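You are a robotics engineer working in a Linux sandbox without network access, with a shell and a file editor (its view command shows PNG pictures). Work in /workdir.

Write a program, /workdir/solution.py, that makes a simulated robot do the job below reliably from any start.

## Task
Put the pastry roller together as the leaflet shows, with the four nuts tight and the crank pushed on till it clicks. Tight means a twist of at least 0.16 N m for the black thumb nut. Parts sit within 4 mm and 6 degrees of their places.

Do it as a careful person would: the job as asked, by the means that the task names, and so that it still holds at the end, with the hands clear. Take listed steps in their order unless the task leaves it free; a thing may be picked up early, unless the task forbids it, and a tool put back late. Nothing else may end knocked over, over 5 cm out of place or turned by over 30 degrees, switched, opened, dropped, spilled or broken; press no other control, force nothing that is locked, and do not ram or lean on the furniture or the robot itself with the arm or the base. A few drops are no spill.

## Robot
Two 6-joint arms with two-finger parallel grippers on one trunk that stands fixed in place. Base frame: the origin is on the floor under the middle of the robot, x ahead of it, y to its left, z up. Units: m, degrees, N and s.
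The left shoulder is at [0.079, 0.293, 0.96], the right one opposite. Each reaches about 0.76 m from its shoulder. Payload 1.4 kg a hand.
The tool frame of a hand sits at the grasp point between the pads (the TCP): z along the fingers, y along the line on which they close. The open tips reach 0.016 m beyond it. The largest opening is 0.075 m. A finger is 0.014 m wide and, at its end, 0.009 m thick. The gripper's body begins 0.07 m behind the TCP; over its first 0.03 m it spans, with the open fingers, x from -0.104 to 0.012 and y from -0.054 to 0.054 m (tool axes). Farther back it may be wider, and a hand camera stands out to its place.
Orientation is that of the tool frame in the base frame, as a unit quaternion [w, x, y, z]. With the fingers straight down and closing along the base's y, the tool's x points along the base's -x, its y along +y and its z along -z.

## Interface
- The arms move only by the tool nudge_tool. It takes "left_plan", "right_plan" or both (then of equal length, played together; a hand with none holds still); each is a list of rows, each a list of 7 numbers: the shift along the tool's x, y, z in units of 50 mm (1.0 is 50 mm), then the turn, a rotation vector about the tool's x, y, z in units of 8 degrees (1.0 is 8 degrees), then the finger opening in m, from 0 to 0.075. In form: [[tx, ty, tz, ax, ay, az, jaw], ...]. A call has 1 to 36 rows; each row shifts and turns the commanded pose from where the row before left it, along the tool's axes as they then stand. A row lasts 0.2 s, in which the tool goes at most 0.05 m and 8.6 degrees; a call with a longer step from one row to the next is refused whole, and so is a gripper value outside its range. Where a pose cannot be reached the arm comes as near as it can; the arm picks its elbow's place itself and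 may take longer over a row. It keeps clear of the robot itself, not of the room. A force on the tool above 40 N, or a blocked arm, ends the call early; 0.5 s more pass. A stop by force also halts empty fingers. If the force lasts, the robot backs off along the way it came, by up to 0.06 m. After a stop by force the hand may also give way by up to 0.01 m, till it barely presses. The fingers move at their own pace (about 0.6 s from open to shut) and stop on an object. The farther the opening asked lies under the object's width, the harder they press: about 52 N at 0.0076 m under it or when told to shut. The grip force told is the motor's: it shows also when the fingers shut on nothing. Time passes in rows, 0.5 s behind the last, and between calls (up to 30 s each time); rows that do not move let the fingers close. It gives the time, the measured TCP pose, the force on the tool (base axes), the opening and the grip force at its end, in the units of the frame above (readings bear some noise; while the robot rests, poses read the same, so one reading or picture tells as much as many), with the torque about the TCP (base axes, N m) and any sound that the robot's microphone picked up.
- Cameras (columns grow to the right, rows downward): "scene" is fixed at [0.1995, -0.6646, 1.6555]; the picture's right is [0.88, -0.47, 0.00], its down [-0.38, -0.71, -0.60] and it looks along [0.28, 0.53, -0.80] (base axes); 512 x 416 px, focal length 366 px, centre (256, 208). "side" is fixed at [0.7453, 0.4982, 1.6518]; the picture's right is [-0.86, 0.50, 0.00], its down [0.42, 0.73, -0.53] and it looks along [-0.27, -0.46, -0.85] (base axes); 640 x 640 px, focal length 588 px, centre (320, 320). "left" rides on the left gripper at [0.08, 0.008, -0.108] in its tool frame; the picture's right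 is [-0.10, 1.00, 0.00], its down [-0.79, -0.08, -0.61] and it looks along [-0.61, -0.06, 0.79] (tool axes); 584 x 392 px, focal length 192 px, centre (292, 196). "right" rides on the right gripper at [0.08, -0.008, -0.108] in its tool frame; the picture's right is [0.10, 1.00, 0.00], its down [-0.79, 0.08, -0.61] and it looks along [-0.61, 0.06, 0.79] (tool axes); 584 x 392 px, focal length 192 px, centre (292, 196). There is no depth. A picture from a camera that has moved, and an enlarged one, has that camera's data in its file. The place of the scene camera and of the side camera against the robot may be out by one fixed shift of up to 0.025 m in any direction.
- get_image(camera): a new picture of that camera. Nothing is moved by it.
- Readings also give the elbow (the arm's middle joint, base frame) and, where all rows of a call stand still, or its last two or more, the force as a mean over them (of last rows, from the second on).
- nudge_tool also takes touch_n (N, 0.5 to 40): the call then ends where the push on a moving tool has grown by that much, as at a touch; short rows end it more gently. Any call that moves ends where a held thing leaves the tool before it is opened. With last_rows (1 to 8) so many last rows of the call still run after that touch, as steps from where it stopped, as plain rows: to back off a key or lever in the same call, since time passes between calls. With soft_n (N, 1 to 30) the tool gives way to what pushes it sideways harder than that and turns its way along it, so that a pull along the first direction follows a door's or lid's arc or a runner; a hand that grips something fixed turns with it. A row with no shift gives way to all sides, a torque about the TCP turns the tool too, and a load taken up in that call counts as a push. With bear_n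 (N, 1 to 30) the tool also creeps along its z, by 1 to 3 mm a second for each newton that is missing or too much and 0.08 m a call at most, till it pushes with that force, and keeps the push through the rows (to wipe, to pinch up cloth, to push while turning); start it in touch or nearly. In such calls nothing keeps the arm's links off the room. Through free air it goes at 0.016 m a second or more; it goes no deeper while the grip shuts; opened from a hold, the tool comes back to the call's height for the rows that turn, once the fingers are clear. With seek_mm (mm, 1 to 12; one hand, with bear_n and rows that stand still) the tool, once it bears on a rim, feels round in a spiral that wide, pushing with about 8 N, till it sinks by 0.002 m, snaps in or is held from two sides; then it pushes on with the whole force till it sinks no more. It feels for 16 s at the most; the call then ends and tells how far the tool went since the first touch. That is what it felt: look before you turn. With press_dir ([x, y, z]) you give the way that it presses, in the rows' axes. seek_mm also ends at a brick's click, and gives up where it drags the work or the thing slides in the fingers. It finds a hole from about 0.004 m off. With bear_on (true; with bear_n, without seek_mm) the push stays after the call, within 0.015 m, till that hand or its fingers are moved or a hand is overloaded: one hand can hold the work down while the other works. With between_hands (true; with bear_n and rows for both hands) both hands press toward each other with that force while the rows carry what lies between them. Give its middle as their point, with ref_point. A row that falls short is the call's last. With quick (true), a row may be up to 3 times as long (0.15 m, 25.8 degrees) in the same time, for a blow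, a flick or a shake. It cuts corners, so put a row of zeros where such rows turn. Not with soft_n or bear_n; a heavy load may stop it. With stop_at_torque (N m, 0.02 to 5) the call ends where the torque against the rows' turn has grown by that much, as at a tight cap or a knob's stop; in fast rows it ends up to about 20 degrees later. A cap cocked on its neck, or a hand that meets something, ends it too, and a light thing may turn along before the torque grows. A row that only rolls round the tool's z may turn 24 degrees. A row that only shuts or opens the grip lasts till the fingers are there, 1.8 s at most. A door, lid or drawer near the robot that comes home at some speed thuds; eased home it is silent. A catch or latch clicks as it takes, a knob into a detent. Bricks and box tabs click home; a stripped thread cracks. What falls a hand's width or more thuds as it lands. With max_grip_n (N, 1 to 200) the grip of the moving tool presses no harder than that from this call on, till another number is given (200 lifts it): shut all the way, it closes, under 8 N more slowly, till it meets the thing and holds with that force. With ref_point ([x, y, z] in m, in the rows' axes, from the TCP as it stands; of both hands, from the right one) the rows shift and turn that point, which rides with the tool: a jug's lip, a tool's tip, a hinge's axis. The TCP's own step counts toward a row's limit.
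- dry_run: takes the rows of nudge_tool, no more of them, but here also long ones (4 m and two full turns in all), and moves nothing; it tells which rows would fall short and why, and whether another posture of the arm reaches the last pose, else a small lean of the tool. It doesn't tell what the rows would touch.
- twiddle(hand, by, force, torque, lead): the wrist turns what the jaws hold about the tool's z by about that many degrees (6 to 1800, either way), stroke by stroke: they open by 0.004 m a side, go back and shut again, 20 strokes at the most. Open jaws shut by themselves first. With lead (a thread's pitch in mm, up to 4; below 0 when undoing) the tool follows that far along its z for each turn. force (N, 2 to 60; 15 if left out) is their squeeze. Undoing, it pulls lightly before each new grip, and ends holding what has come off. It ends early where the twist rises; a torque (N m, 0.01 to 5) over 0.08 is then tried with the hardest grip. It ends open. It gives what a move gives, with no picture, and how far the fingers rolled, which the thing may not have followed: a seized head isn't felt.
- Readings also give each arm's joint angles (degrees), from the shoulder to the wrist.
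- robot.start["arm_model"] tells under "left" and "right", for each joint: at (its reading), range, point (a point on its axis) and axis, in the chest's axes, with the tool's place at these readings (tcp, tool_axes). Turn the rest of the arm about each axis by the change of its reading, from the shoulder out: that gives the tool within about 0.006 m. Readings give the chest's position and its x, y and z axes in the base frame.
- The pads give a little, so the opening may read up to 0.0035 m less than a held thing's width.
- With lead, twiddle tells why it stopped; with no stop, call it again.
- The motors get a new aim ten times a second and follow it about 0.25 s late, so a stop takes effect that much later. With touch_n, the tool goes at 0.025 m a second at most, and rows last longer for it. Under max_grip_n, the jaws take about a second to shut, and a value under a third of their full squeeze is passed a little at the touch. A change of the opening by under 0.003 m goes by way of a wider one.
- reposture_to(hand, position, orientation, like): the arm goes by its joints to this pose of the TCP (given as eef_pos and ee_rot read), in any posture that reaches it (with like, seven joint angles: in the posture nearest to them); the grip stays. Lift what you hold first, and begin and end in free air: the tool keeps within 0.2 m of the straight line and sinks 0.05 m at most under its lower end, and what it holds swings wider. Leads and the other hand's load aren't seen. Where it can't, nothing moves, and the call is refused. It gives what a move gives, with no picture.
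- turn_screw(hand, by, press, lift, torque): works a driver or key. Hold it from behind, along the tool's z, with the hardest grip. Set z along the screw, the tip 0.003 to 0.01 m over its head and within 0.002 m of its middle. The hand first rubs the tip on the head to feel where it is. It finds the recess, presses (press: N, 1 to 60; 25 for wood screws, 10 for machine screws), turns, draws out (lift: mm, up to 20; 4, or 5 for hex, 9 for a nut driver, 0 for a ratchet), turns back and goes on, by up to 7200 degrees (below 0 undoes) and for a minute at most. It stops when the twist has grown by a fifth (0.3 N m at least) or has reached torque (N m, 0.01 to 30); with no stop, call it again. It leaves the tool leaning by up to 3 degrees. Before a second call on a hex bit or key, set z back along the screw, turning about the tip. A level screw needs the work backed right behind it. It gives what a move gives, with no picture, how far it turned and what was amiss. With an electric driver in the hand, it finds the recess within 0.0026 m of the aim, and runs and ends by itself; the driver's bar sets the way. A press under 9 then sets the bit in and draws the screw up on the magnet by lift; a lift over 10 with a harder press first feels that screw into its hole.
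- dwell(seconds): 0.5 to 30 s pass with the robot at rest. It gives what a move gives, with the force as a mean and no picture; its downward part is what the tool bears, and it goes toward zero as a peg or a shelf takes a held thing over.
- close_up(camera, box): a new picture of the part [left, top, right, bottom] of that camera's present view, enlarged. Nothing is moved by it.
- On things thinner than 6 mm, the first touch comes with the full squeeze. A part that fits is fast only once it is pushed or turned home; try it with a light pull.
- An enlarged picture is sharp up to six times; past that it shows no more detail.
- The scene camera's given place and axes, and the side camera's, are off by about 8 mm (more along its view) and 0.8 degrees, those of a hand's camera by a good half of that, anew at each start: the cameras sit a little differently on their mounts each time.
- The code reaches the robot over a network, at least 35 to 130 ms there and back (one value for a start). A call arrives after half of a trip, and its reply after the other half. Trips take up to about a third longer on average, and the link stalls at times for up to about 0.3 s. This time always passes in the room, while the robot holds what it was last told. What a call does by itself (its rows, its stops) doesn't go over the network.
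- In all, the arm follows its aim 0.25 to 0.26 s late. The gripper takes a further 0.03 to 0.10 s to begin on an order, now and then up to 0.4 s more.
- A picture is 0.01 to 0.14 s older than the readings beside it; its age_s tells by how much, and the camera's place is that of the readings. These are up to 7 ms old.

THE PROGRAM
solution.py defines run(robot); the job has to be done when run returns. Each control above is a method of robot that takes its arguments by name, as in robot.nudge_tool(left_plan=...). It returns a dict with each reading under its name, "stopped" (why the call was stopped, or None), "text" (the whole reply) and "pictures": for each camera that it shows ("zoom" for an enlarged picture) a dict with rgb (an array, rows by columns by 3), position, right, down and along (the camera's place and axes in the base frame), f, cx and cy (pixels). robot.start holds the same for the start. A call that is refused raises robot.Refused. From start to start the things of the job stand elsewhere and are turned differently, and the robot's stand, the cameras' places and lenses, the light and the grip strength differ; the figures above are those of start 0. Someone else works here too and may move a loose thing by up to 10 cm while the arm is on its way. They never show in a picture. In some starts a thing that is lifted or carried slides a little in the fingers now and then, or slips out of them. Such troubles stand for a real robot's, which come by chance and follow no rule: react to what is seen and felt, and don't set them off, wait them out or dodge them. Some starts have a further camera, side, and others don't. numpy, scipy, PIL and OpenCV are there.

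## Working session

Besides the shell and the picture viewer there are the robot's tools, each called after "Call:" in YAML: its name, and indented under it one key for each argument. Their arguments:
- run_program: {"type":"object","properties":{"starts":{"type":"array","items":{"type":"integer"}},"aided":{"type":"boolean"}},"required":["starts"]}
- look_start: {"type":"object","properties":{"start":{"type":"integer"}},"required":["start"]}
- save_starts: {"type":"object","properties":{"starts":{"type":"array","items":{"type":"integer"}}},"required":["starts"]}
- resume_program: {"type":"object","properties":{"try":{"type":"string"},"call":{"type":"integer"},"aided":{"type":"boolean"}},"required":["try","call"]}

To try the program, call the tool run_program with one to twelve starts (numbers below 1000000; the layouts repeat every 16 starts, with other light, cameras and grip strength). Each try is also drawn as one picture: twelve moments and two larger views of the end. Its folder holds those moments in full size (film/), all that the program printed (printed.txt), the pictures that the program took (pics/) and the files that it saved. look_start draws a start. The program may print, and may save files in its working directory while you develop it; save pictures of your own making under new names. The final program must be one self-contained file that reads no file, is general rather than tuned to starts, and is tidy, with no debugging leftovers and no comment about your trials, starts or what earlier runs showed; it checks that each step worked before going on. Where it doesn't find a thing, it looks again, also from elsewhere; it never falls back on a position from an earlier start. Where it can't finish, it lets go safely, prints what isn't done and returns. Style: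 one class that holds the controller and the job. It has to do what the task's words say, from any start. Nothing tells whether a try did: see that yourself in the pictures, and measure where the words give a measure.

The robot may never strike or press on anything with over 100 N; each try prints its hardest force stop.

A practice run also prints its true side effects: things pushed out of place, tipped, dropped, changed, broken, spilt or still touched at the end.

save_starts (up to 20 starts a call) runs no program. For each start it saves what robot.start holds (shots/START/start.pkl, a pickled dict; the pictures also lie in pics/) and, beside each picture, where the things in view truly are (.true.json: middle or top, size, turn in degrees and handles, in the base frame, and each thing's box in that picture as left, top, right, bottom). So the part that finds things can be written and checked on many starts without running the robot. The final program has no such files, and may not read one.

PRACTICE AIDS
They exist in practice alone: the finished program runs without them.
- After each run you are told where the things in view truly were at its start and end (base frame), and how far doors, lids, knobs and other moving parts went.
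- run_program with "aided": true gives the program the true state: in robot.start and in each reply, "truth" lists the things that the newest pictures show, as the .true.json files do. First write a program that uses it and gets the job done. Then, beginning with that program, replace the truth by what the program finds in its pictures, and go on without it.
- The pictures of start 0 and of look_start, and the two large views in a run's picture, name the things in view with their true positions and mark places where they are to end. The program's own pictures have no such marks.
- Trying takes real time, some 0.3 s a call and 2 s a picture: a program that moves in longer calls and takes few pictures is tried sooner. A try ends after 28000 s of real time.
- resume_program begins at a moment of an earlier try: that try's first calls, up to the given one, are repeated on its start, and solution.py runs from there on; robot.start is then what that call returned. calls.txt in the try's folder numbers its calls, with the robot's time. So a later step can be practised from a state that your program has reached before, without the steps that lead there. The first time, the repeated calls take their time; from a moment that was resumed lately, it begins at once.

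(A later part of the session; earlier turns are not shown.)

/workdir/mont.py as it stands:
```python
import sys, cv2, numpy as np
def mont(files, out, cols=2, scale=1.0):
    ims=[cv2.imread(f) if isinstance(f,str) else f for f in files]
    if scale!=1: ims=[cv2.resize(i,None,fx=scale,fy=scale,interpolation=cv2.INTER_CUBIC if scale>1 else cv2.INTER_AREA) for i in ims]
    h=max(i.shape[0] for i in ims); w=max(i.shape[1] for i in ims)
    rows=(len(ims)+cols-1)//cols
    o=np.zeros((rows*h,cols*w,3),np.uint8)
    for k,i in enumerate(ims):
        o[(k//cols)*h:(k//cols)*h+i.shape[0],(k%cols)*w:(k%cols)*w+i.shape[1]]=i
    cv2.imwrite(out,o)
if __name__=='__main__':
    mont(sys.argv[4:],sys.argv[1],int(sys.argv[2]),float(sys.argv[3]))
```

View /workdir/v/a.png

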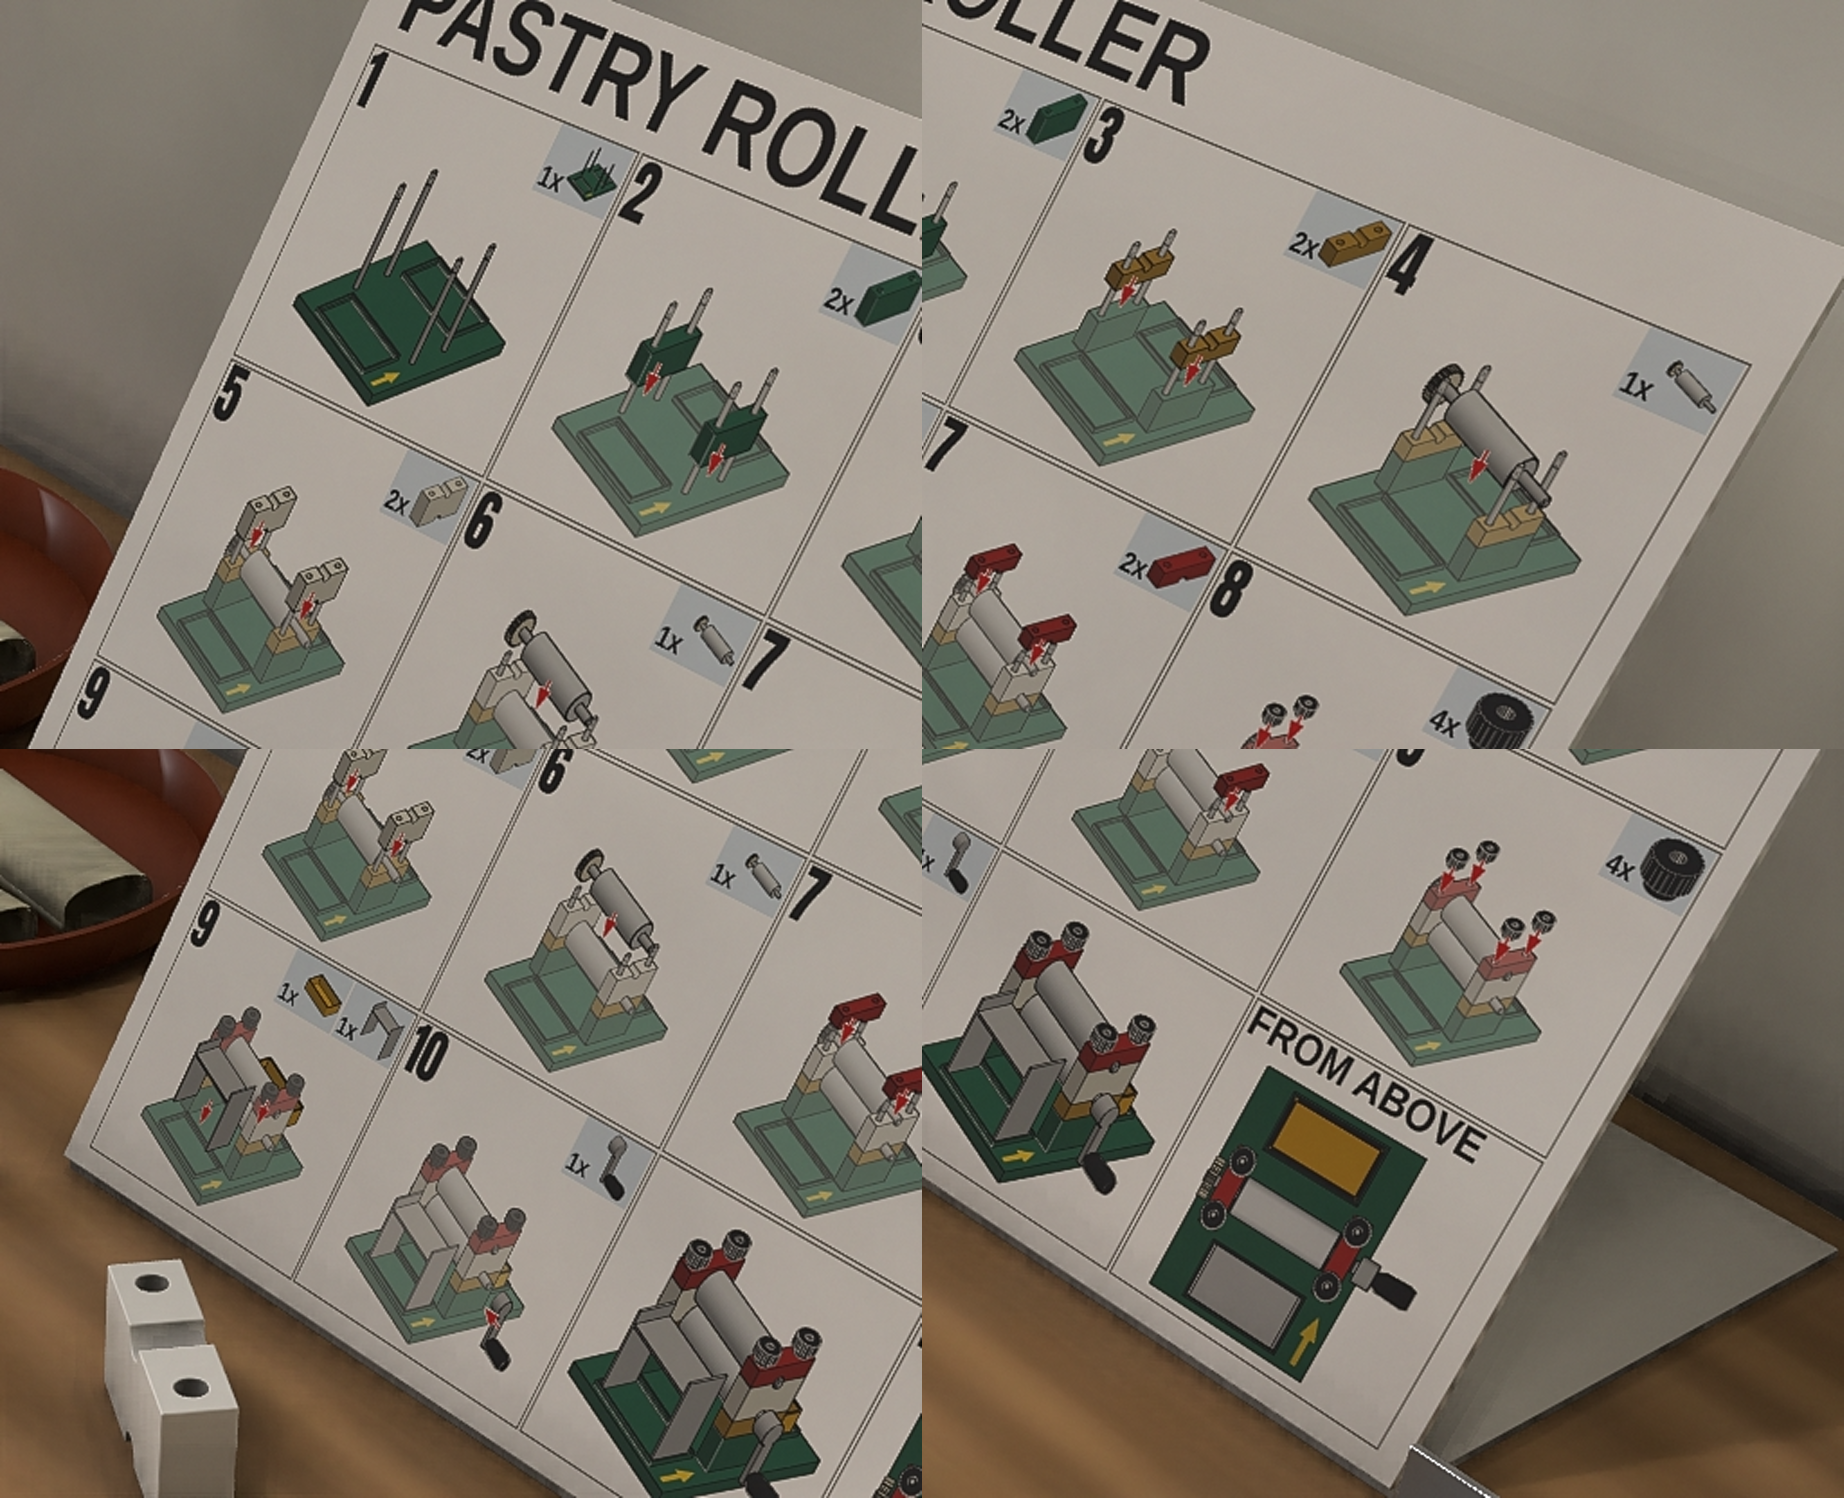

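View /workdir/v/b.png

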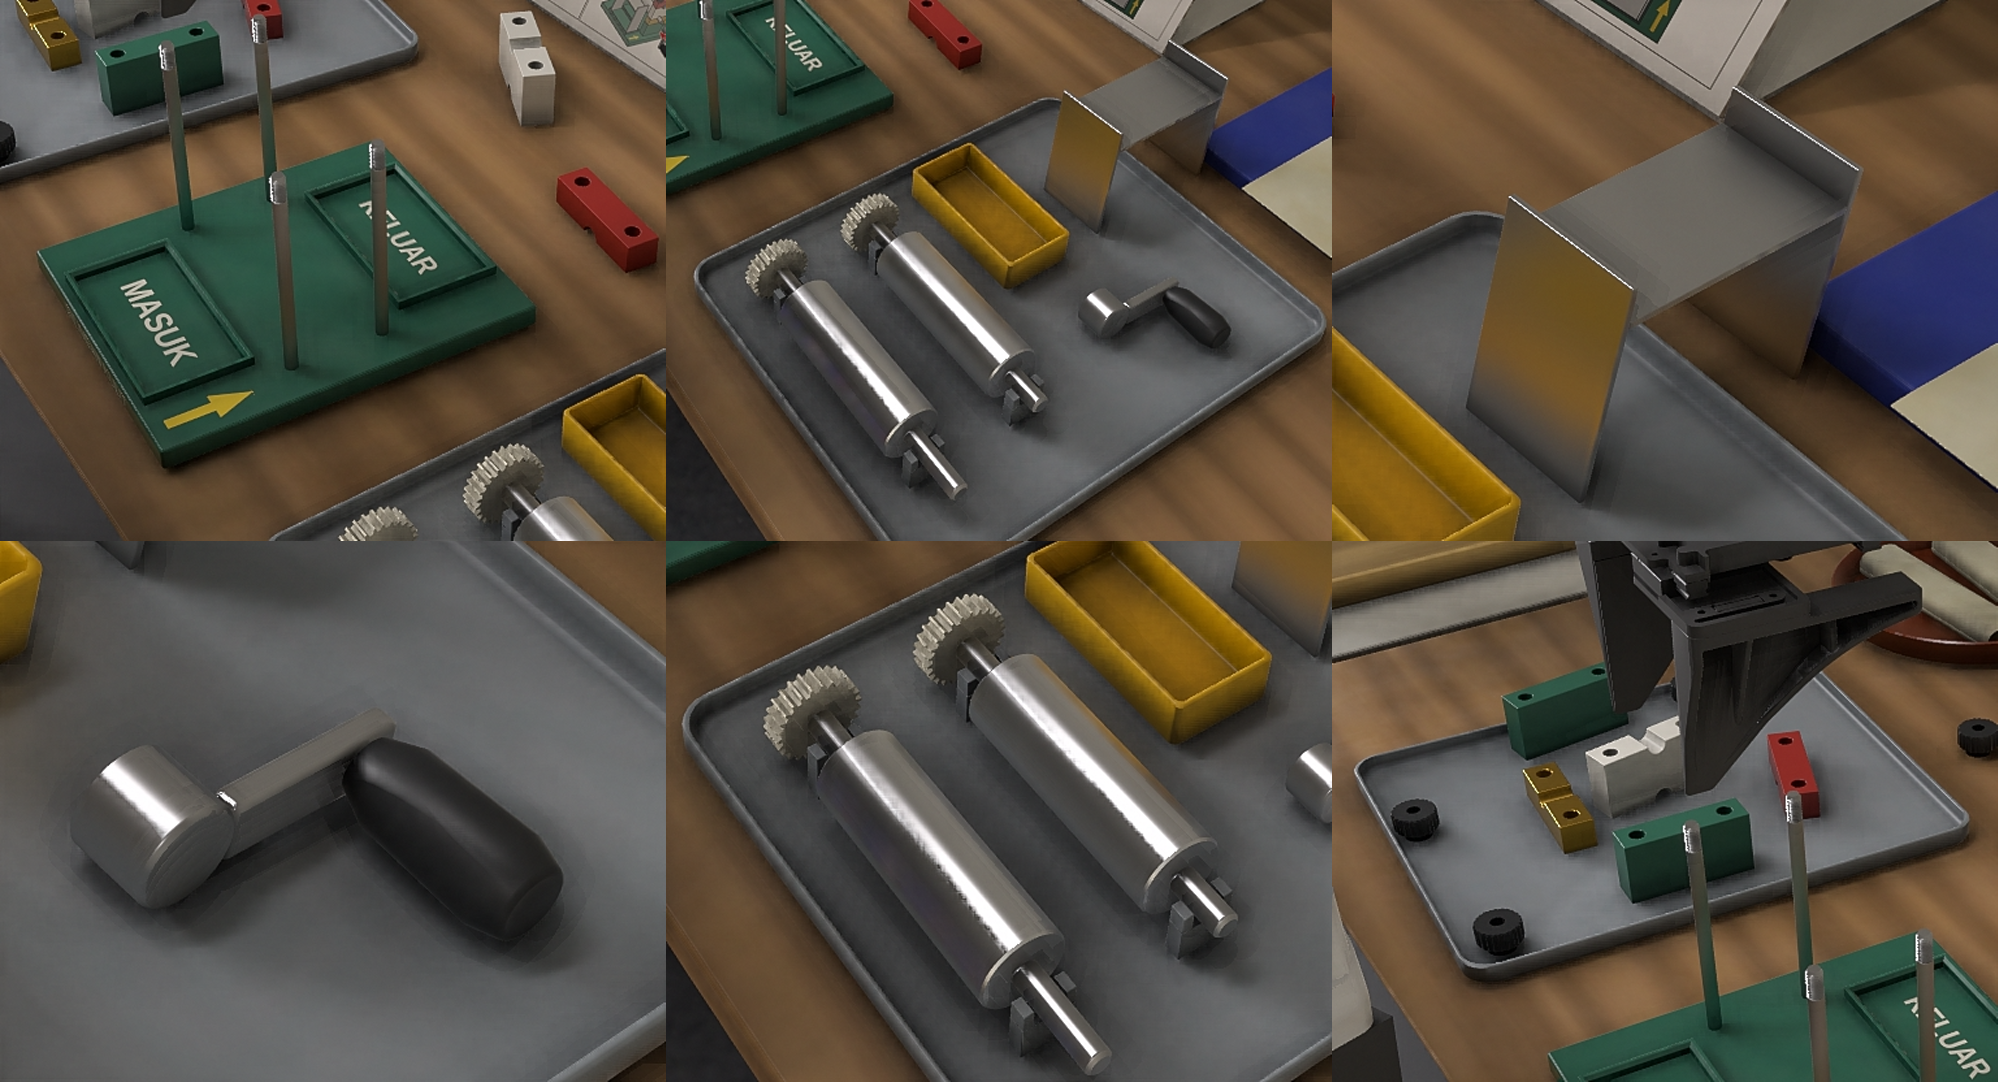

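```bash
cd /workdir; python3 -c "
import json,glob
for i in range(16):
    seen={}
    for f in glob.glob(f'shots/{i}/pics/*.true.json'):
        for t in json.load(open(f))['things']:
            seen[(t['name'],tuple(t['centre']))]=t
    print(i,len(seen),' | '.join(f\"{t['name'].split()[0][:3]+t['name'].split()[-1][:3]} {t['centre'][0]:.2f},{t['centre'][1]:.2f},{t['foot_top_z'][0]:.3f} {t['yaw']:.0f}\"+(f\" T{t['tilt']}\" if t['tilt'] not in (0,90) else '') for k,t in sorted(seen.items())))
"
python3 mont.py v/a.png 2 1.6 shots/3/pics/000_left.png shots/3/pics/000_right.png shots/7/pics/000_left.png shots/7/pics/000_right.png
```

```text
0 16 beacap 0.48,0.14,0.744 -173 | beacap 0.50,0.28,0.744 86 | blanut 0.39,0.37,0.740 37 | blanut 0.45,0.06,0.744 50 | blanut 0.57,-0.04,0.740 -73 | feetab 0.63,-0.26,0.740 175 | flopan 0.54,-0.40,0.744 -81 | lonrol 0.40,-0.49,0.745 -171 | lowbea 0.55,0.21,0.744 45 | lowbea 0.66,0.39,0.740 43 | midbea 0.54,0.40,0.740 -85 | midbea 0.71,-0.05,0.740 -21 | pasbas 0.42,-0.15,0.740 173 | risblo 0.39,0.25,0.744 -156 | risblo 0.64,-0.16,0.740 -153 | shorol 0.47,-0.47,0.745 -171
1 16 beacap 0.60,0.46,0.740 46 | beacap 0.66,0.17,0.740 11 | blanut 0.30,0.45,0.740 -90 | blanut 0.38,0.43,0.740 -32 | blanut 0.42,0.20,0.744 -127 | feetab 0.51,-0.24,0.740 -114 T2 | flopan 0.63,0.00,0.740 5 | lonrol 0.33,-0.38,0.745 -177 | lowbea 0.34,0.35,0.744 121 | lowbea 0.40,0.08,0.740 -92 | midbea 0.49,0.24,0.744 119 | midbea 0.58,0.22,0.744 -15 | pasbas 0.43,-0.05,0.740 -90 | risblo 0.45,0.34,0.744 81 | risblo 0.47,0.50,0.740 -33 | shorol 0.40,-0.37,0.745 -177
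2 16 beacap 0.56,0.03,0.740 88 | beacap 0.61,-0.06,0.740 -157 | blanut 0.28,0.04,0.740 14 | blanut 0.35,0.18,0.744 -81 | blanut 0.57,0.25,0.744 53 | feetab 0.60,-0.36,0.740 149 T2 | flopan 0.49,-0.35,0.744 -90 | lonrol 0.34,-0.42,0.745 180 | lowbea 0.44,0.24,0.744 -90 | lowbea 0.50,0.19,0.744 117 | midbea 0.43,0.04,0.740 -98 | midbea 0.63,0.36,0.740 72 | pasbas 0.42,-0.12,0.740 -76 | risblo 0.35,0.30,0.744 -172 | risblo 0.45,0.44,0.740 98 | shorol 0.41,-0.41,0.745 180
3 16 beacap 0.49,0.12,0.744 160 | beacap 0.55,-0.22,0.740 175 | blanut 0.27,0.20,0.744 145 | blanut 0.49,0.26,0.744 -9 | blanut 0.62,0.10,0.740 77 | feetab 0.55,-0.42,0.740 2 T2 | flopan 0.44,-0.41,0.744 -90 | lonrol 0.29,-0.47,0.745 180 | lowbea 0.35,0.17,0.744 174 | lowbea 0.51,0.36,0.740 137 | midbea 0.41,0.17,0.744 99 | midbea 0.60,-0.07,0.740 -24 | pasbas 0.35,-0.16,0.740 -93 | risblo 0.39,0.06,0.744 -94 | risblo 0.40,0.26,0.744 96 | shorol 0.36,-0.46,0.745 180
4 16 beacap 0.52,0.18,0.744 -10 | beacap 0.67,0.08,0.740 11 | blanut 0.39,0.20,0.744 6 | blanut 0.39,0.30,0.744 -128 | blanut 0.59,0.39,0.740 -167 | feetab 0.61,-0.05,0.740 -77 | flopan 0.54,-0.37,0.744 43 | lonrol 0.34,-0.42,0.745 180 | lowbea 0.38,0.03,0.740 79 | lowbea 0.42,0.24,0.744 -94 | midbea 0.29,0.42,0.740 -157 | midbea 0.55,0.24,0.744 -90 | pasbas 0.40,-0.11,0.740 -92 | risblo 0.44,0.12,0.744 -90 | risblo 0.50,0.32,0.744 -85 | shorol 0.41,-0.41,0.745 180
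5 16 beacap 0.43,0.12,0.744 126 | beacap 0.53,0.10,0.744 108 | blanut 0.28,-0.04,0.740 89 | blanut 0.57,0.22,0.744 -129 | blanut 0.62,0.33,0.740 -75 | feetab 0.58,-0.40,0.744 -87 | flopan 0.64,-0.18,0.740 70 | lonrol 0.35,-0.47,0.745 -177 | lowbea 0.44,0.20,0.744 -90 | lowbea 0.61,-0.04,0.740 -144 | midbea 0.38,0.36,0.740 6 | midbea 0.48,0.37,0.740 -72 | pasbas 0.44,-0.16,0.740 -91 | risblo 0.48,0.24,0.744 -90 | risblo 0.68,0.02,0.740 171 | shorol 0.42,-0.46,0.745 -177
6 16 beacap 0.52,0.12,0.744 177 | beacap 0.63,0.01,0.740 13 | blanut 0.57,0.29,0.744 9 | blanut 0.59,0.18,0.744 68 | blanut 0.65,0.17,0.744 150 | feetab 0.61,-0.33,0.744 178 | flopan 0.63,-0.20,0.740 54 | lonrol 0.39,-0.42,0.745 180 | lowbea 0.44,0.19,0.744 -4 | lowbea 0.45,0.04,0.740 -117 | midbea 0.51,0.24,0.744 -98 | midbea 0.71,0.12,0.740 3 | pasbas 0.44,-0.11,0.740 -86 | risblo 0.40,0.41,0.740 -105 | risblo 0.60,0.43,0.740 -67 | shorol 0.46,-0.41,0.745 180
7 16 beacap 0.27,0.01,0.740 -135 | beacap 0.52,-0.00,0.740 -72 | blanut 0.34,0.42,0.740 177 | blanut 0.36,0.02,0.740 154 | blanut 0.46,0.25,0.744 69 | feetab 0.54,-0.23,0.740 128 | flopan 0.39,-0.35,0.744 -90 | lonrol 0.24,-0.42,0.745 180 | lowbea 0.32,0.30,0.744 -128 | lowbea 0.35,0.16,0.744 14 | midbea 0.45,0.15,0.744 -151 | midbea 0.54,0.34,0.740 174 | pasbas 0.33,-0.15,0.740 -83 | risblo 0.43,0.04,0.740 -162 | risblo 0.51,-0.11,0.740 179 | shorol 0.31,-0.41,0.745 180
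8 16 beacap 0.41,0.27,0.740 81 | beacap 0.50,0.12,0.744 31 | blanut 0.26,0.06,0.744 -10 | blanut 0.27,0.27,0.740 170 | blanut 0.36,0.10,0.744 180 | feetab 0.49,-0.52,0.744 21 | flopan 0.60,-0.32,0.740 96 | lonrol 0.29,-0.57,0.745 180 | lowbea 0.39,0.04,0.744 -90 | lowbea 0.45,-0.12,0.740 -77 | midbea 0.59,0.10,0.740 160 | midbea 0.61,-0.00,0.740 166 | pasbas 0.37,-0.26,0.740 88 | risblo 0.30,0.17,0.744 -110 | risblo 0.36,-0.01,0.744 66 | shorol 0.36,-0.56,0.745 180
9 16 beacap 0.47,0.09,0.744 -25 | beacap 0.55,-0.12,0.740 179 | blanut 0.20,-0.20,0.740 -149 | blanut 0.27,0.01,0.744 -102 | blanut 0.46,0.21,0.744 -135 | feetab 0.44,-0.42,0.744 -11 | flopan 0.54,-0.31,0.740 78 | lonrol 0.24,-0.52,0.745 180 | lowbea 0.29,0.15,0.744 117 | lowbea 0.34,0.09,0.744 -90 | midbea 0.23,0.32,0.740 156 | midbea 0.36,-0.07,0.740 -137 | pasbas 0.36,-0.25,0.740 93 | risblo 0.31,0.23,0.744 89 | risblo 0.36,0.03,0.744 134 | shorol 0.31,-0.51,0.745 180
10 16 beacap 0.50,0.17,0.744 -90 | beacap 0.58,0.08,0.740 77 | blanut 0.24,0.43,0.740 2 | blanut 0.30,0.33,0.744 -135 | blanut 0.30,-0.05,0.740 -128 | feetab 0.58,-0.27,0.740 14 T2 | flopan 0.44,-0.30,0.744 -90 | lonrol 0.29,-0.37,0.745 180 | lowbea 0.38,0.34,0.744 -104 | lowbea 0.52,0.23,0.744 68 | midbea 0.43,0.08,0.740 -76 | midbea 0.50,0.32,0.744 -176 | pasbas 0.51,-0.08,0.740 -105 | risblo 0.27,0.03,0.740 -161 | risblo 0.39,0.17,0.744 -90 | shorol 0.36,-0.36,0.745 180
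11 16 beacap 0.63,0.13,0.740 39 | beacap 0.67,0.36,0.740 130 | blanut 0.35,0.46,0.744 -8 | blanut 0.42,0.48,0.744 109 | blanut 0.47,0.50,0.744 125 | feetab 0.62,0.01,0.740 116 | flopan 0.49,-0.17,0.744 105 | lonrol 0.34,-0.22,0.745 180 | lowbea 0.44,0.42,0.744 -93 | lowbea 0.60,0.61,0.740 -124 | midbea 0.55,0.51,0.744 -90 | midbea 0.64,0.23,0.740 -64 | pasbas 0.42,0.08,0.740 -82 | risblo 0.42,0.59,0.740 83 | risblo 0.57,0.37,0.744 52 | shorol 0.41,-0.21,0.745 180
12 16 beacap 0.45,0.38,0.744 -89 | beacap 0.54,-0.02,0.740 15 | blanut 0.22,0.42,0.740 77 | blanut 0.28,0.29,0.744 -168 | blanut 0.43,0.34,0.744 -102 | feetab 0.51,-0.28,0.740 3 T2 | flopan 0.39,-0.30,0.744 -90 | lonrol 0.24,-0.37,0.745 180 | lowbea 0.21,0.10,0.740 -121 | lowbea 0.34,0.23,0.744 -90 | midbea 0.25,0.16,0.744 73 | midbea 0.31,0.49,0.740 -109 | pasbas 0.31,-0.07,0.740 80 | risblo 0.23,0.35,0.744 -105 | risblo 0.34,0.17,0.744 53 | shorol 0.31,-0.36,0.745 180
13 16 beacap 0.60,-0.03,0.740 -175 | beacap 0.61,-0.22,0.740 168 | blanut 0.23,-0.14,0.740 -140 | blanut 0.26,0.29,0.740 -103 | blanut 0.35,0.30,0.740 10 | feetab 0.55,-0.40,0.740 28 T2 | flopan 0.43,-0.46,0.744 -89 | lonrol 0.27,-0.52,0.745 -179 | lowbea 0.29,0.11,0.744 14 | lowbea 0.40,0.05,0.744 -141 | midbea 0.49,0.11,0.744 173 | midbea 0.50,0.20,0.744 -90 | pasbas 0.42,-0.18,0.740 28 | risblo 0.39,0.17,0.744 124 | risblo 0.56,0.33,0.740 9 | shorol 0.35,-0.51,0.745 -179
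14 16 beacap 0.59,-0.00,0.740 121 | beacap 0.60,0.17,0.740 178 | blanut 0.31,0.01,0.740 -88 | blanut 0.31,0.40,0.740 179 | blanut 0.50,0.33,0.740 11 | feetab 0.59,-0.18,0.740 -66 | flopan 0.49,-0.40,0.744 -125 | lonrol 0.28,-0.47,0.745 -179 | lowbea 0.39,0.14,0.744 -90 | lowbea 0.49,0.24,0.744 80 | midbea 0.26,0.34,0.740 -83 | midbea 0.51,0.15,0.744 -4 | pasbas 0.37,-0.20,0.740 -87 | risblo 0.29,0.24,0.744 -6 | risblo 0.53,0.08,0.744 -95 | shorol 0.36,-0.46,0.745 -179
15 16 beacap 0.56,0.04,0.744 2 | beacap 0.61,-0.12,0.740 3 | blanut 0.33,0.05,0.744 -93 | blanut 0.34,0.14,0.744 -95 | blanut 0.40,-0.07,0.740 -33 | feetab 0.55,-0.45,0.744 128 | flopan 0.65,-0.24,0.740 -61 | lonrol 0.34,-0.51,0.745 179 | lowbea 0.52,0.15,0.744 70 | lowbea 0.70,0.07,0.740 177 | midbea 0.54,0.21,0.744 -90 | midbea 0.64,0.22,0.740 -147 | pasbas 0.40,-0.24,0.740 175 | risblo 0.32,0.30,0.740 167 | risblo 0.48,0.02,0.744 110 | shorol 0.42,-0.51,0.745 179
```

View /workdir/v/a.png

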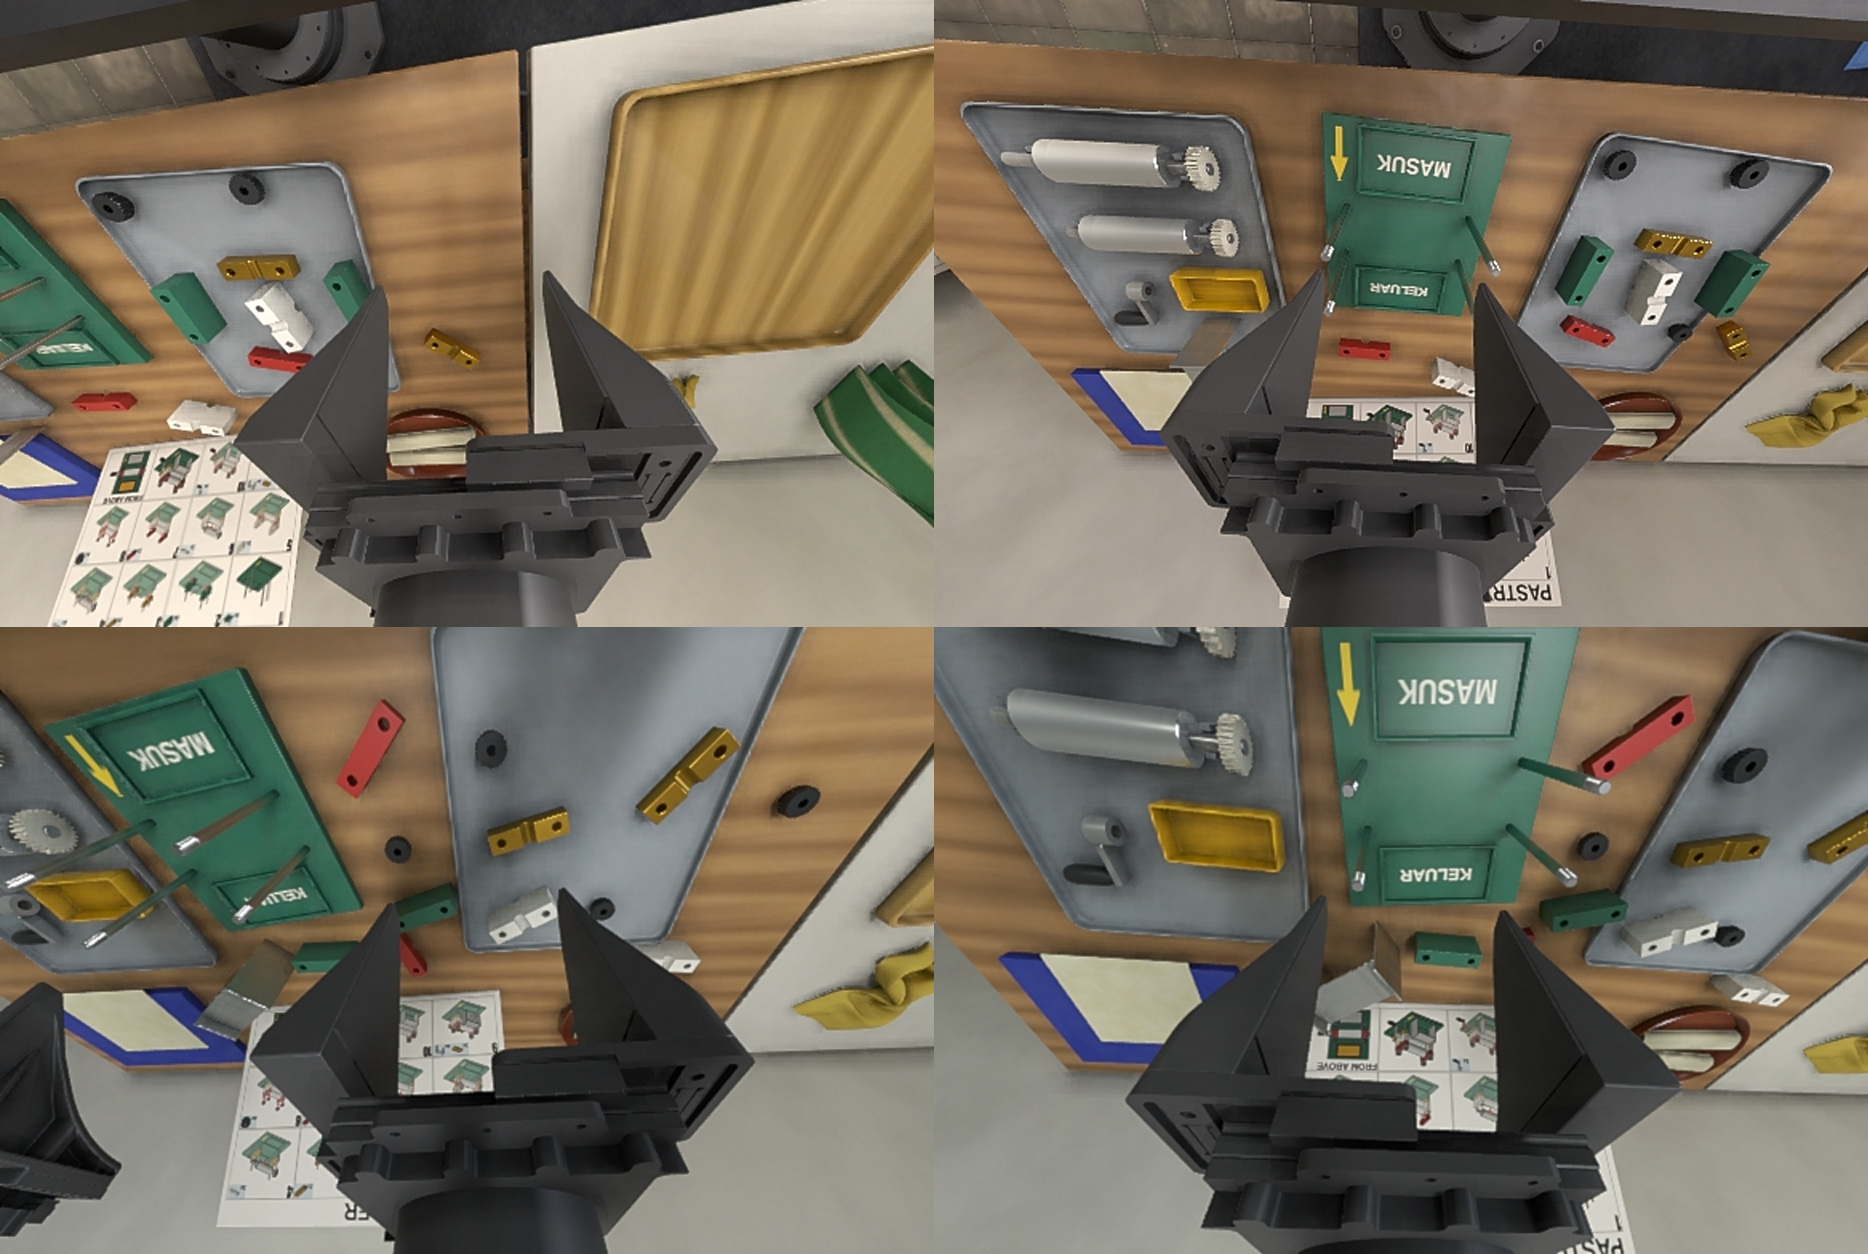

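```bash
cd /workdir; cat > solution.py <<'EOF'
import numpy as np, cv2, time
def run(robot):
    def show(tag,r):
        print(tag, 't=%.2f'%r['t'], r['right_eef_pos'], r['right_ee_rot'], r['right_contact_force'], r['right_joint angles'], r['stopped'], list(r['pictures']))
    show('start',robot.start)
    t0=time.time()
    r=robot.nudge_tool(right_plan=[[0,0,0,0,0,0,0.075]])
    print(r['text']); print({k:v for k,v in r.items() if k not in('text','pictures')})
    for i in range(3):
        show('zero',robot.nudge_tool(right_plan=[[0,0,0,0,0,0,0.075]]))
    show('x-50',robot.nudge_tool(right_plan=[[-1,0,0,0,0,0,0.075]]))
    show('zero',robot.nudge_tool(right_plan=[[0,0,0,0,0,0,0.075]]))
    show('dwell',robot.dwell(seconds=1))
    show('x+50',robot.nudge_tool(right_plan=[[1,0,0,0,0,0,0.075]]))
    show('zero',robot.nudge_tool(right_plan=[[0,0,0,0,0,0,0.075]]))
    for ax in range(3):
        for s in (1,-1):
            for i in range(6):
                row=[0,0,0,0,0,0,0.075]; row[ax]=s*0.04
                show(f'ax{ax} {s*2}mm',robot.nudge_tool(right_plan=[row]))
    for ax in range(3,6):
        for s in (1,-1):
            for i in range(4):
                row=[0,0,0,0,0,0,0.075]; row[ax]=s*0.125
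                show(f'ax{ax} {s}deg',robot.nudge_tool(right_plan=[row]))
    print(time.time()-t0)
    r=robot.dry_run(right_plan=[[-3,0,0,0,0,0,0.075],[-6,0,0,0,0,0,0.075]])
    print(r)
    r=robot.dry_run(right_plan=[[0,0,0,0,0,10,0.075],[0,0,0,0,0,10,0.075]])
    print(r)
    t0=time.time()
    r=robot.get_image(camera='right'); print(r['text'], list(r), time.time()-t0)
    print([a for a in dir(robot) if not a.startswith('_')])
EOF
```

```text
(no output)
```

Call:
run_program:
  starts: [3]

```text
start 3: the program ran to its end; ended at 54 s after 72 calls; force stops 0; side effects: none; picture: runs/003_start3/film.png
truly, at the start (base frame, m): pastry roller base middle [0.352, -0.164, 0.812], turned -93.0 degrees; riser block middle [0.397, 0.264, 0.764], turned 96.0 degrees; riser block middle [0.387, 0.063, 0.764], turned -94.0 degrees; lower bearing middle [0.349, 0.167, 0.754], turned 174.0 degrees; lower bearing middle [0.507, 0.365, 0.75], turned 137.0 degrees; middle bearing middle [0.597, -0.067, 0.76], turned -24.0 degrees; middle bearing middle [0.414, 0.167, 0.764], turned 99.0 degrees; bearing cap middle [0.493, 0.12, 0.754], turned 160.0 degrees; bearing cap middle [0.548, -0.218, 0.75], turned 175.0 degrees; long drive roller middle [0.286, -0.467, 0.767], turned 180.0 degrees; short top roller middle [0.361, -0.458, 0.767], turned 180.0 degrees; feed table middle [0.554, -0.425, 0.789], turned 2.0 degrees; flour pan middle [0.44, -0.405, 0.757], turned -90.0 degrees; black thumb nut middle [0.488, 0.261, 0.753], turned -9.0 degrees; black thumb nut middle [0.266, 0.201, 0.753], turned 145.0 degrees; black thumb nut middle [0.625, 0.1, 0.749], turned 77.0 degrees
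truly, at the end (base frame, m): pastry roller base middle [0.352, -0.164, 0.812], turned -93.0 degrees; riser block middle [0.397, 0.264, 0.764], turned 96.0 degrees; riser block middle [0.387, 0.063, 0.764], turned -94.0 degrees; lower bearing middle [0.349, 0.167, 0.754], turned 174.0 degrees; lower bearing middle [0.507, 0.365, 0.75], turned 137.0 degrees; middle bearing middle [0.597, -0.067, 0.76], turned -24.0 degrees; middle bearing middle [0.414, 0.167, 0.764], turned 99.0 degrees; bearing cap middle [0.493, 0.12, 0.754], turned 160.0 degrees; bearing cap middle [0.548, -0.218, 0.75], turned 175.0 degrees; long drive roller middle [0.286, -0.467, 0.767], turned 180.0 degrees; short top roller middle [0.361, -0.458, 0.767], turned 180.0 degrees; feed table middle [0.554, -0.425, 0.789], turned 2.0 degrees; flour pan middle [0.44, -0.405, 0.757], turned -90.0 degrees; black thumb nut middle [0.488, 0.261, 0.753], turned -9.0 degrees; black thumb nut middle [0.266, 0.201, 0.753], turned 145.0 degrees; black thumb nut middle [0.625, 0.1, 0.749], turned 77.0 degrees
-0.026, -0.001, 1.0, 0.005] [1.1, 0.4, -0.1] [24.5, 8.4, 0.0, 92.9, 81.2, 88.2, 24.4] None []
ax4 -1deg t=45.90 [0.287, -0.1712, 0.9932] [-0.022, -0.002, 1.0, 0.003] [2.5, 0.3, 0.9] [24.7, 8.1, 0.0, 93.4, 80.7, 88.6, 24.5] None []
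ax4 -1deg t=46.60 [0.2875, -0.1719, 0.9938] [-0.011, -0.002, 1.0, 0.003] [0.4, 1.2, 0.9] [24.8, 7.1, 0.0, 94.2, 79.8, 89.1, 24.6] None []
ax4 -1deg t=47.40 [0.2865, -0.1716, 0.9932] [-0.004, -0.001, 1.0, 0.003] [1.0, 0.2, 1.0] [25.1, 6.2, 0.0, 95.1, 79.0, 89.5, 25.0] None []
ax5 1deg t=48.10 [0.2867, -0.1714, 0.9934] [-0.003, 0.005, 1.0, 0.004] [1.4, 0.7, 1.1] [25.1, 6.1, 0.0, 95.2, 78.9, 89.5, 25.7] None []
ax5 1deg t=48.90 [0.2867, -0.1712, 0.9936] [-0.002, 0.017, 1.0, 0.002] [-0.8, 0.2, 0.4] [25.0, 5.9, 0.0, 95.3, 78.8, 89.7, 26.9] None []
ax5 1deg t=49.70 [0.2873, -0.1712, 0.9938] [-0.002, 0.022, 1.0, 0.003] [0.4, 0.2, -0.1] [24.8, 5.9, 0.0, 95.3, 78.8, 89.5, 27.3] None []
ax5 1deg t=50.40 [0.2876, -0.1708, 0.9937] [-0.002, 0.032, 0.999, 0.003] [0.3, 0.3, 0.4] [24.8, 5.9, 0.0, 95.3, 78.8, 89.6, 28.4] None []
ax5 -1deg t=51.20 [0.2873, -0.171, 0.9938] [-0.002, 0.027, 1.0, 0.004] [-0.7, -0.1, -0.3] [24.8, 5.9, 0.0, 95.3, 78.8, 89.5, 27.9] None []
ax5 -1deg t=51.90 [0.2876, -0.1722, 0.9936] [-0.001, 0.022, 1.0, 0.003] [0.8, 0.4, 1.3] [24.7, 5.9, 0.0, 95.3, 78.8, 89.7, 27.3] None []
ax5 -1deg t=52.70 [0.2868, -0.1715, 0.9936] [-0.001, 0.013, 1.0, 0.003] [-0.7, -0.6, -0.5] [25.0, 5.9, 0.0, 95.3, 78.8, 89.7, 26.4] None []
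ax5 -1deg t=53.50 [0.2868, -0.1724, 0.9937] [-0.001, 0.003, 1.0, 0.003] [0.8, 0.0, -1.0] [25.0, 5.9, 0.0, 95.3, 78.8, 89.7, 25.4] None []
41.48155188560486
{'stopped': None, 'text': 'right hand would fall short: row 1, 2 (row 1: joint 4 at its end (1 is at the shoulder); short by 0.03 m and 0.0 degrees; no clear posture reaches the last pose from here)', 'right hand would fall short': 'row 1, 2 (row 1: joint 4 at its end (1 is at the shoulder); short by 0.03 m and 0.0 degrees; no clear posture reaches the last pose from here)', 'pictures': {}}
{'stopped': None, 'text': 'right hand would fall short: row 2 (row 2: joint 6 at its end (1 is at the shoulder); short by 0.001 m and 63.0 degrees; no clear posture reaches the last pose from here)', 'right hand would fall short': 'row 2 (row 2: joint 6 at its end (1 is at the shoulder); short by 0.001 m and 63.0 degrees; no clear posture reaches the last pose from here)', 'pictures': {}}
taken ['stopped', 'text', 'taken', 'pictures'] 1.1936581134796143
['Refused', 'start']
```

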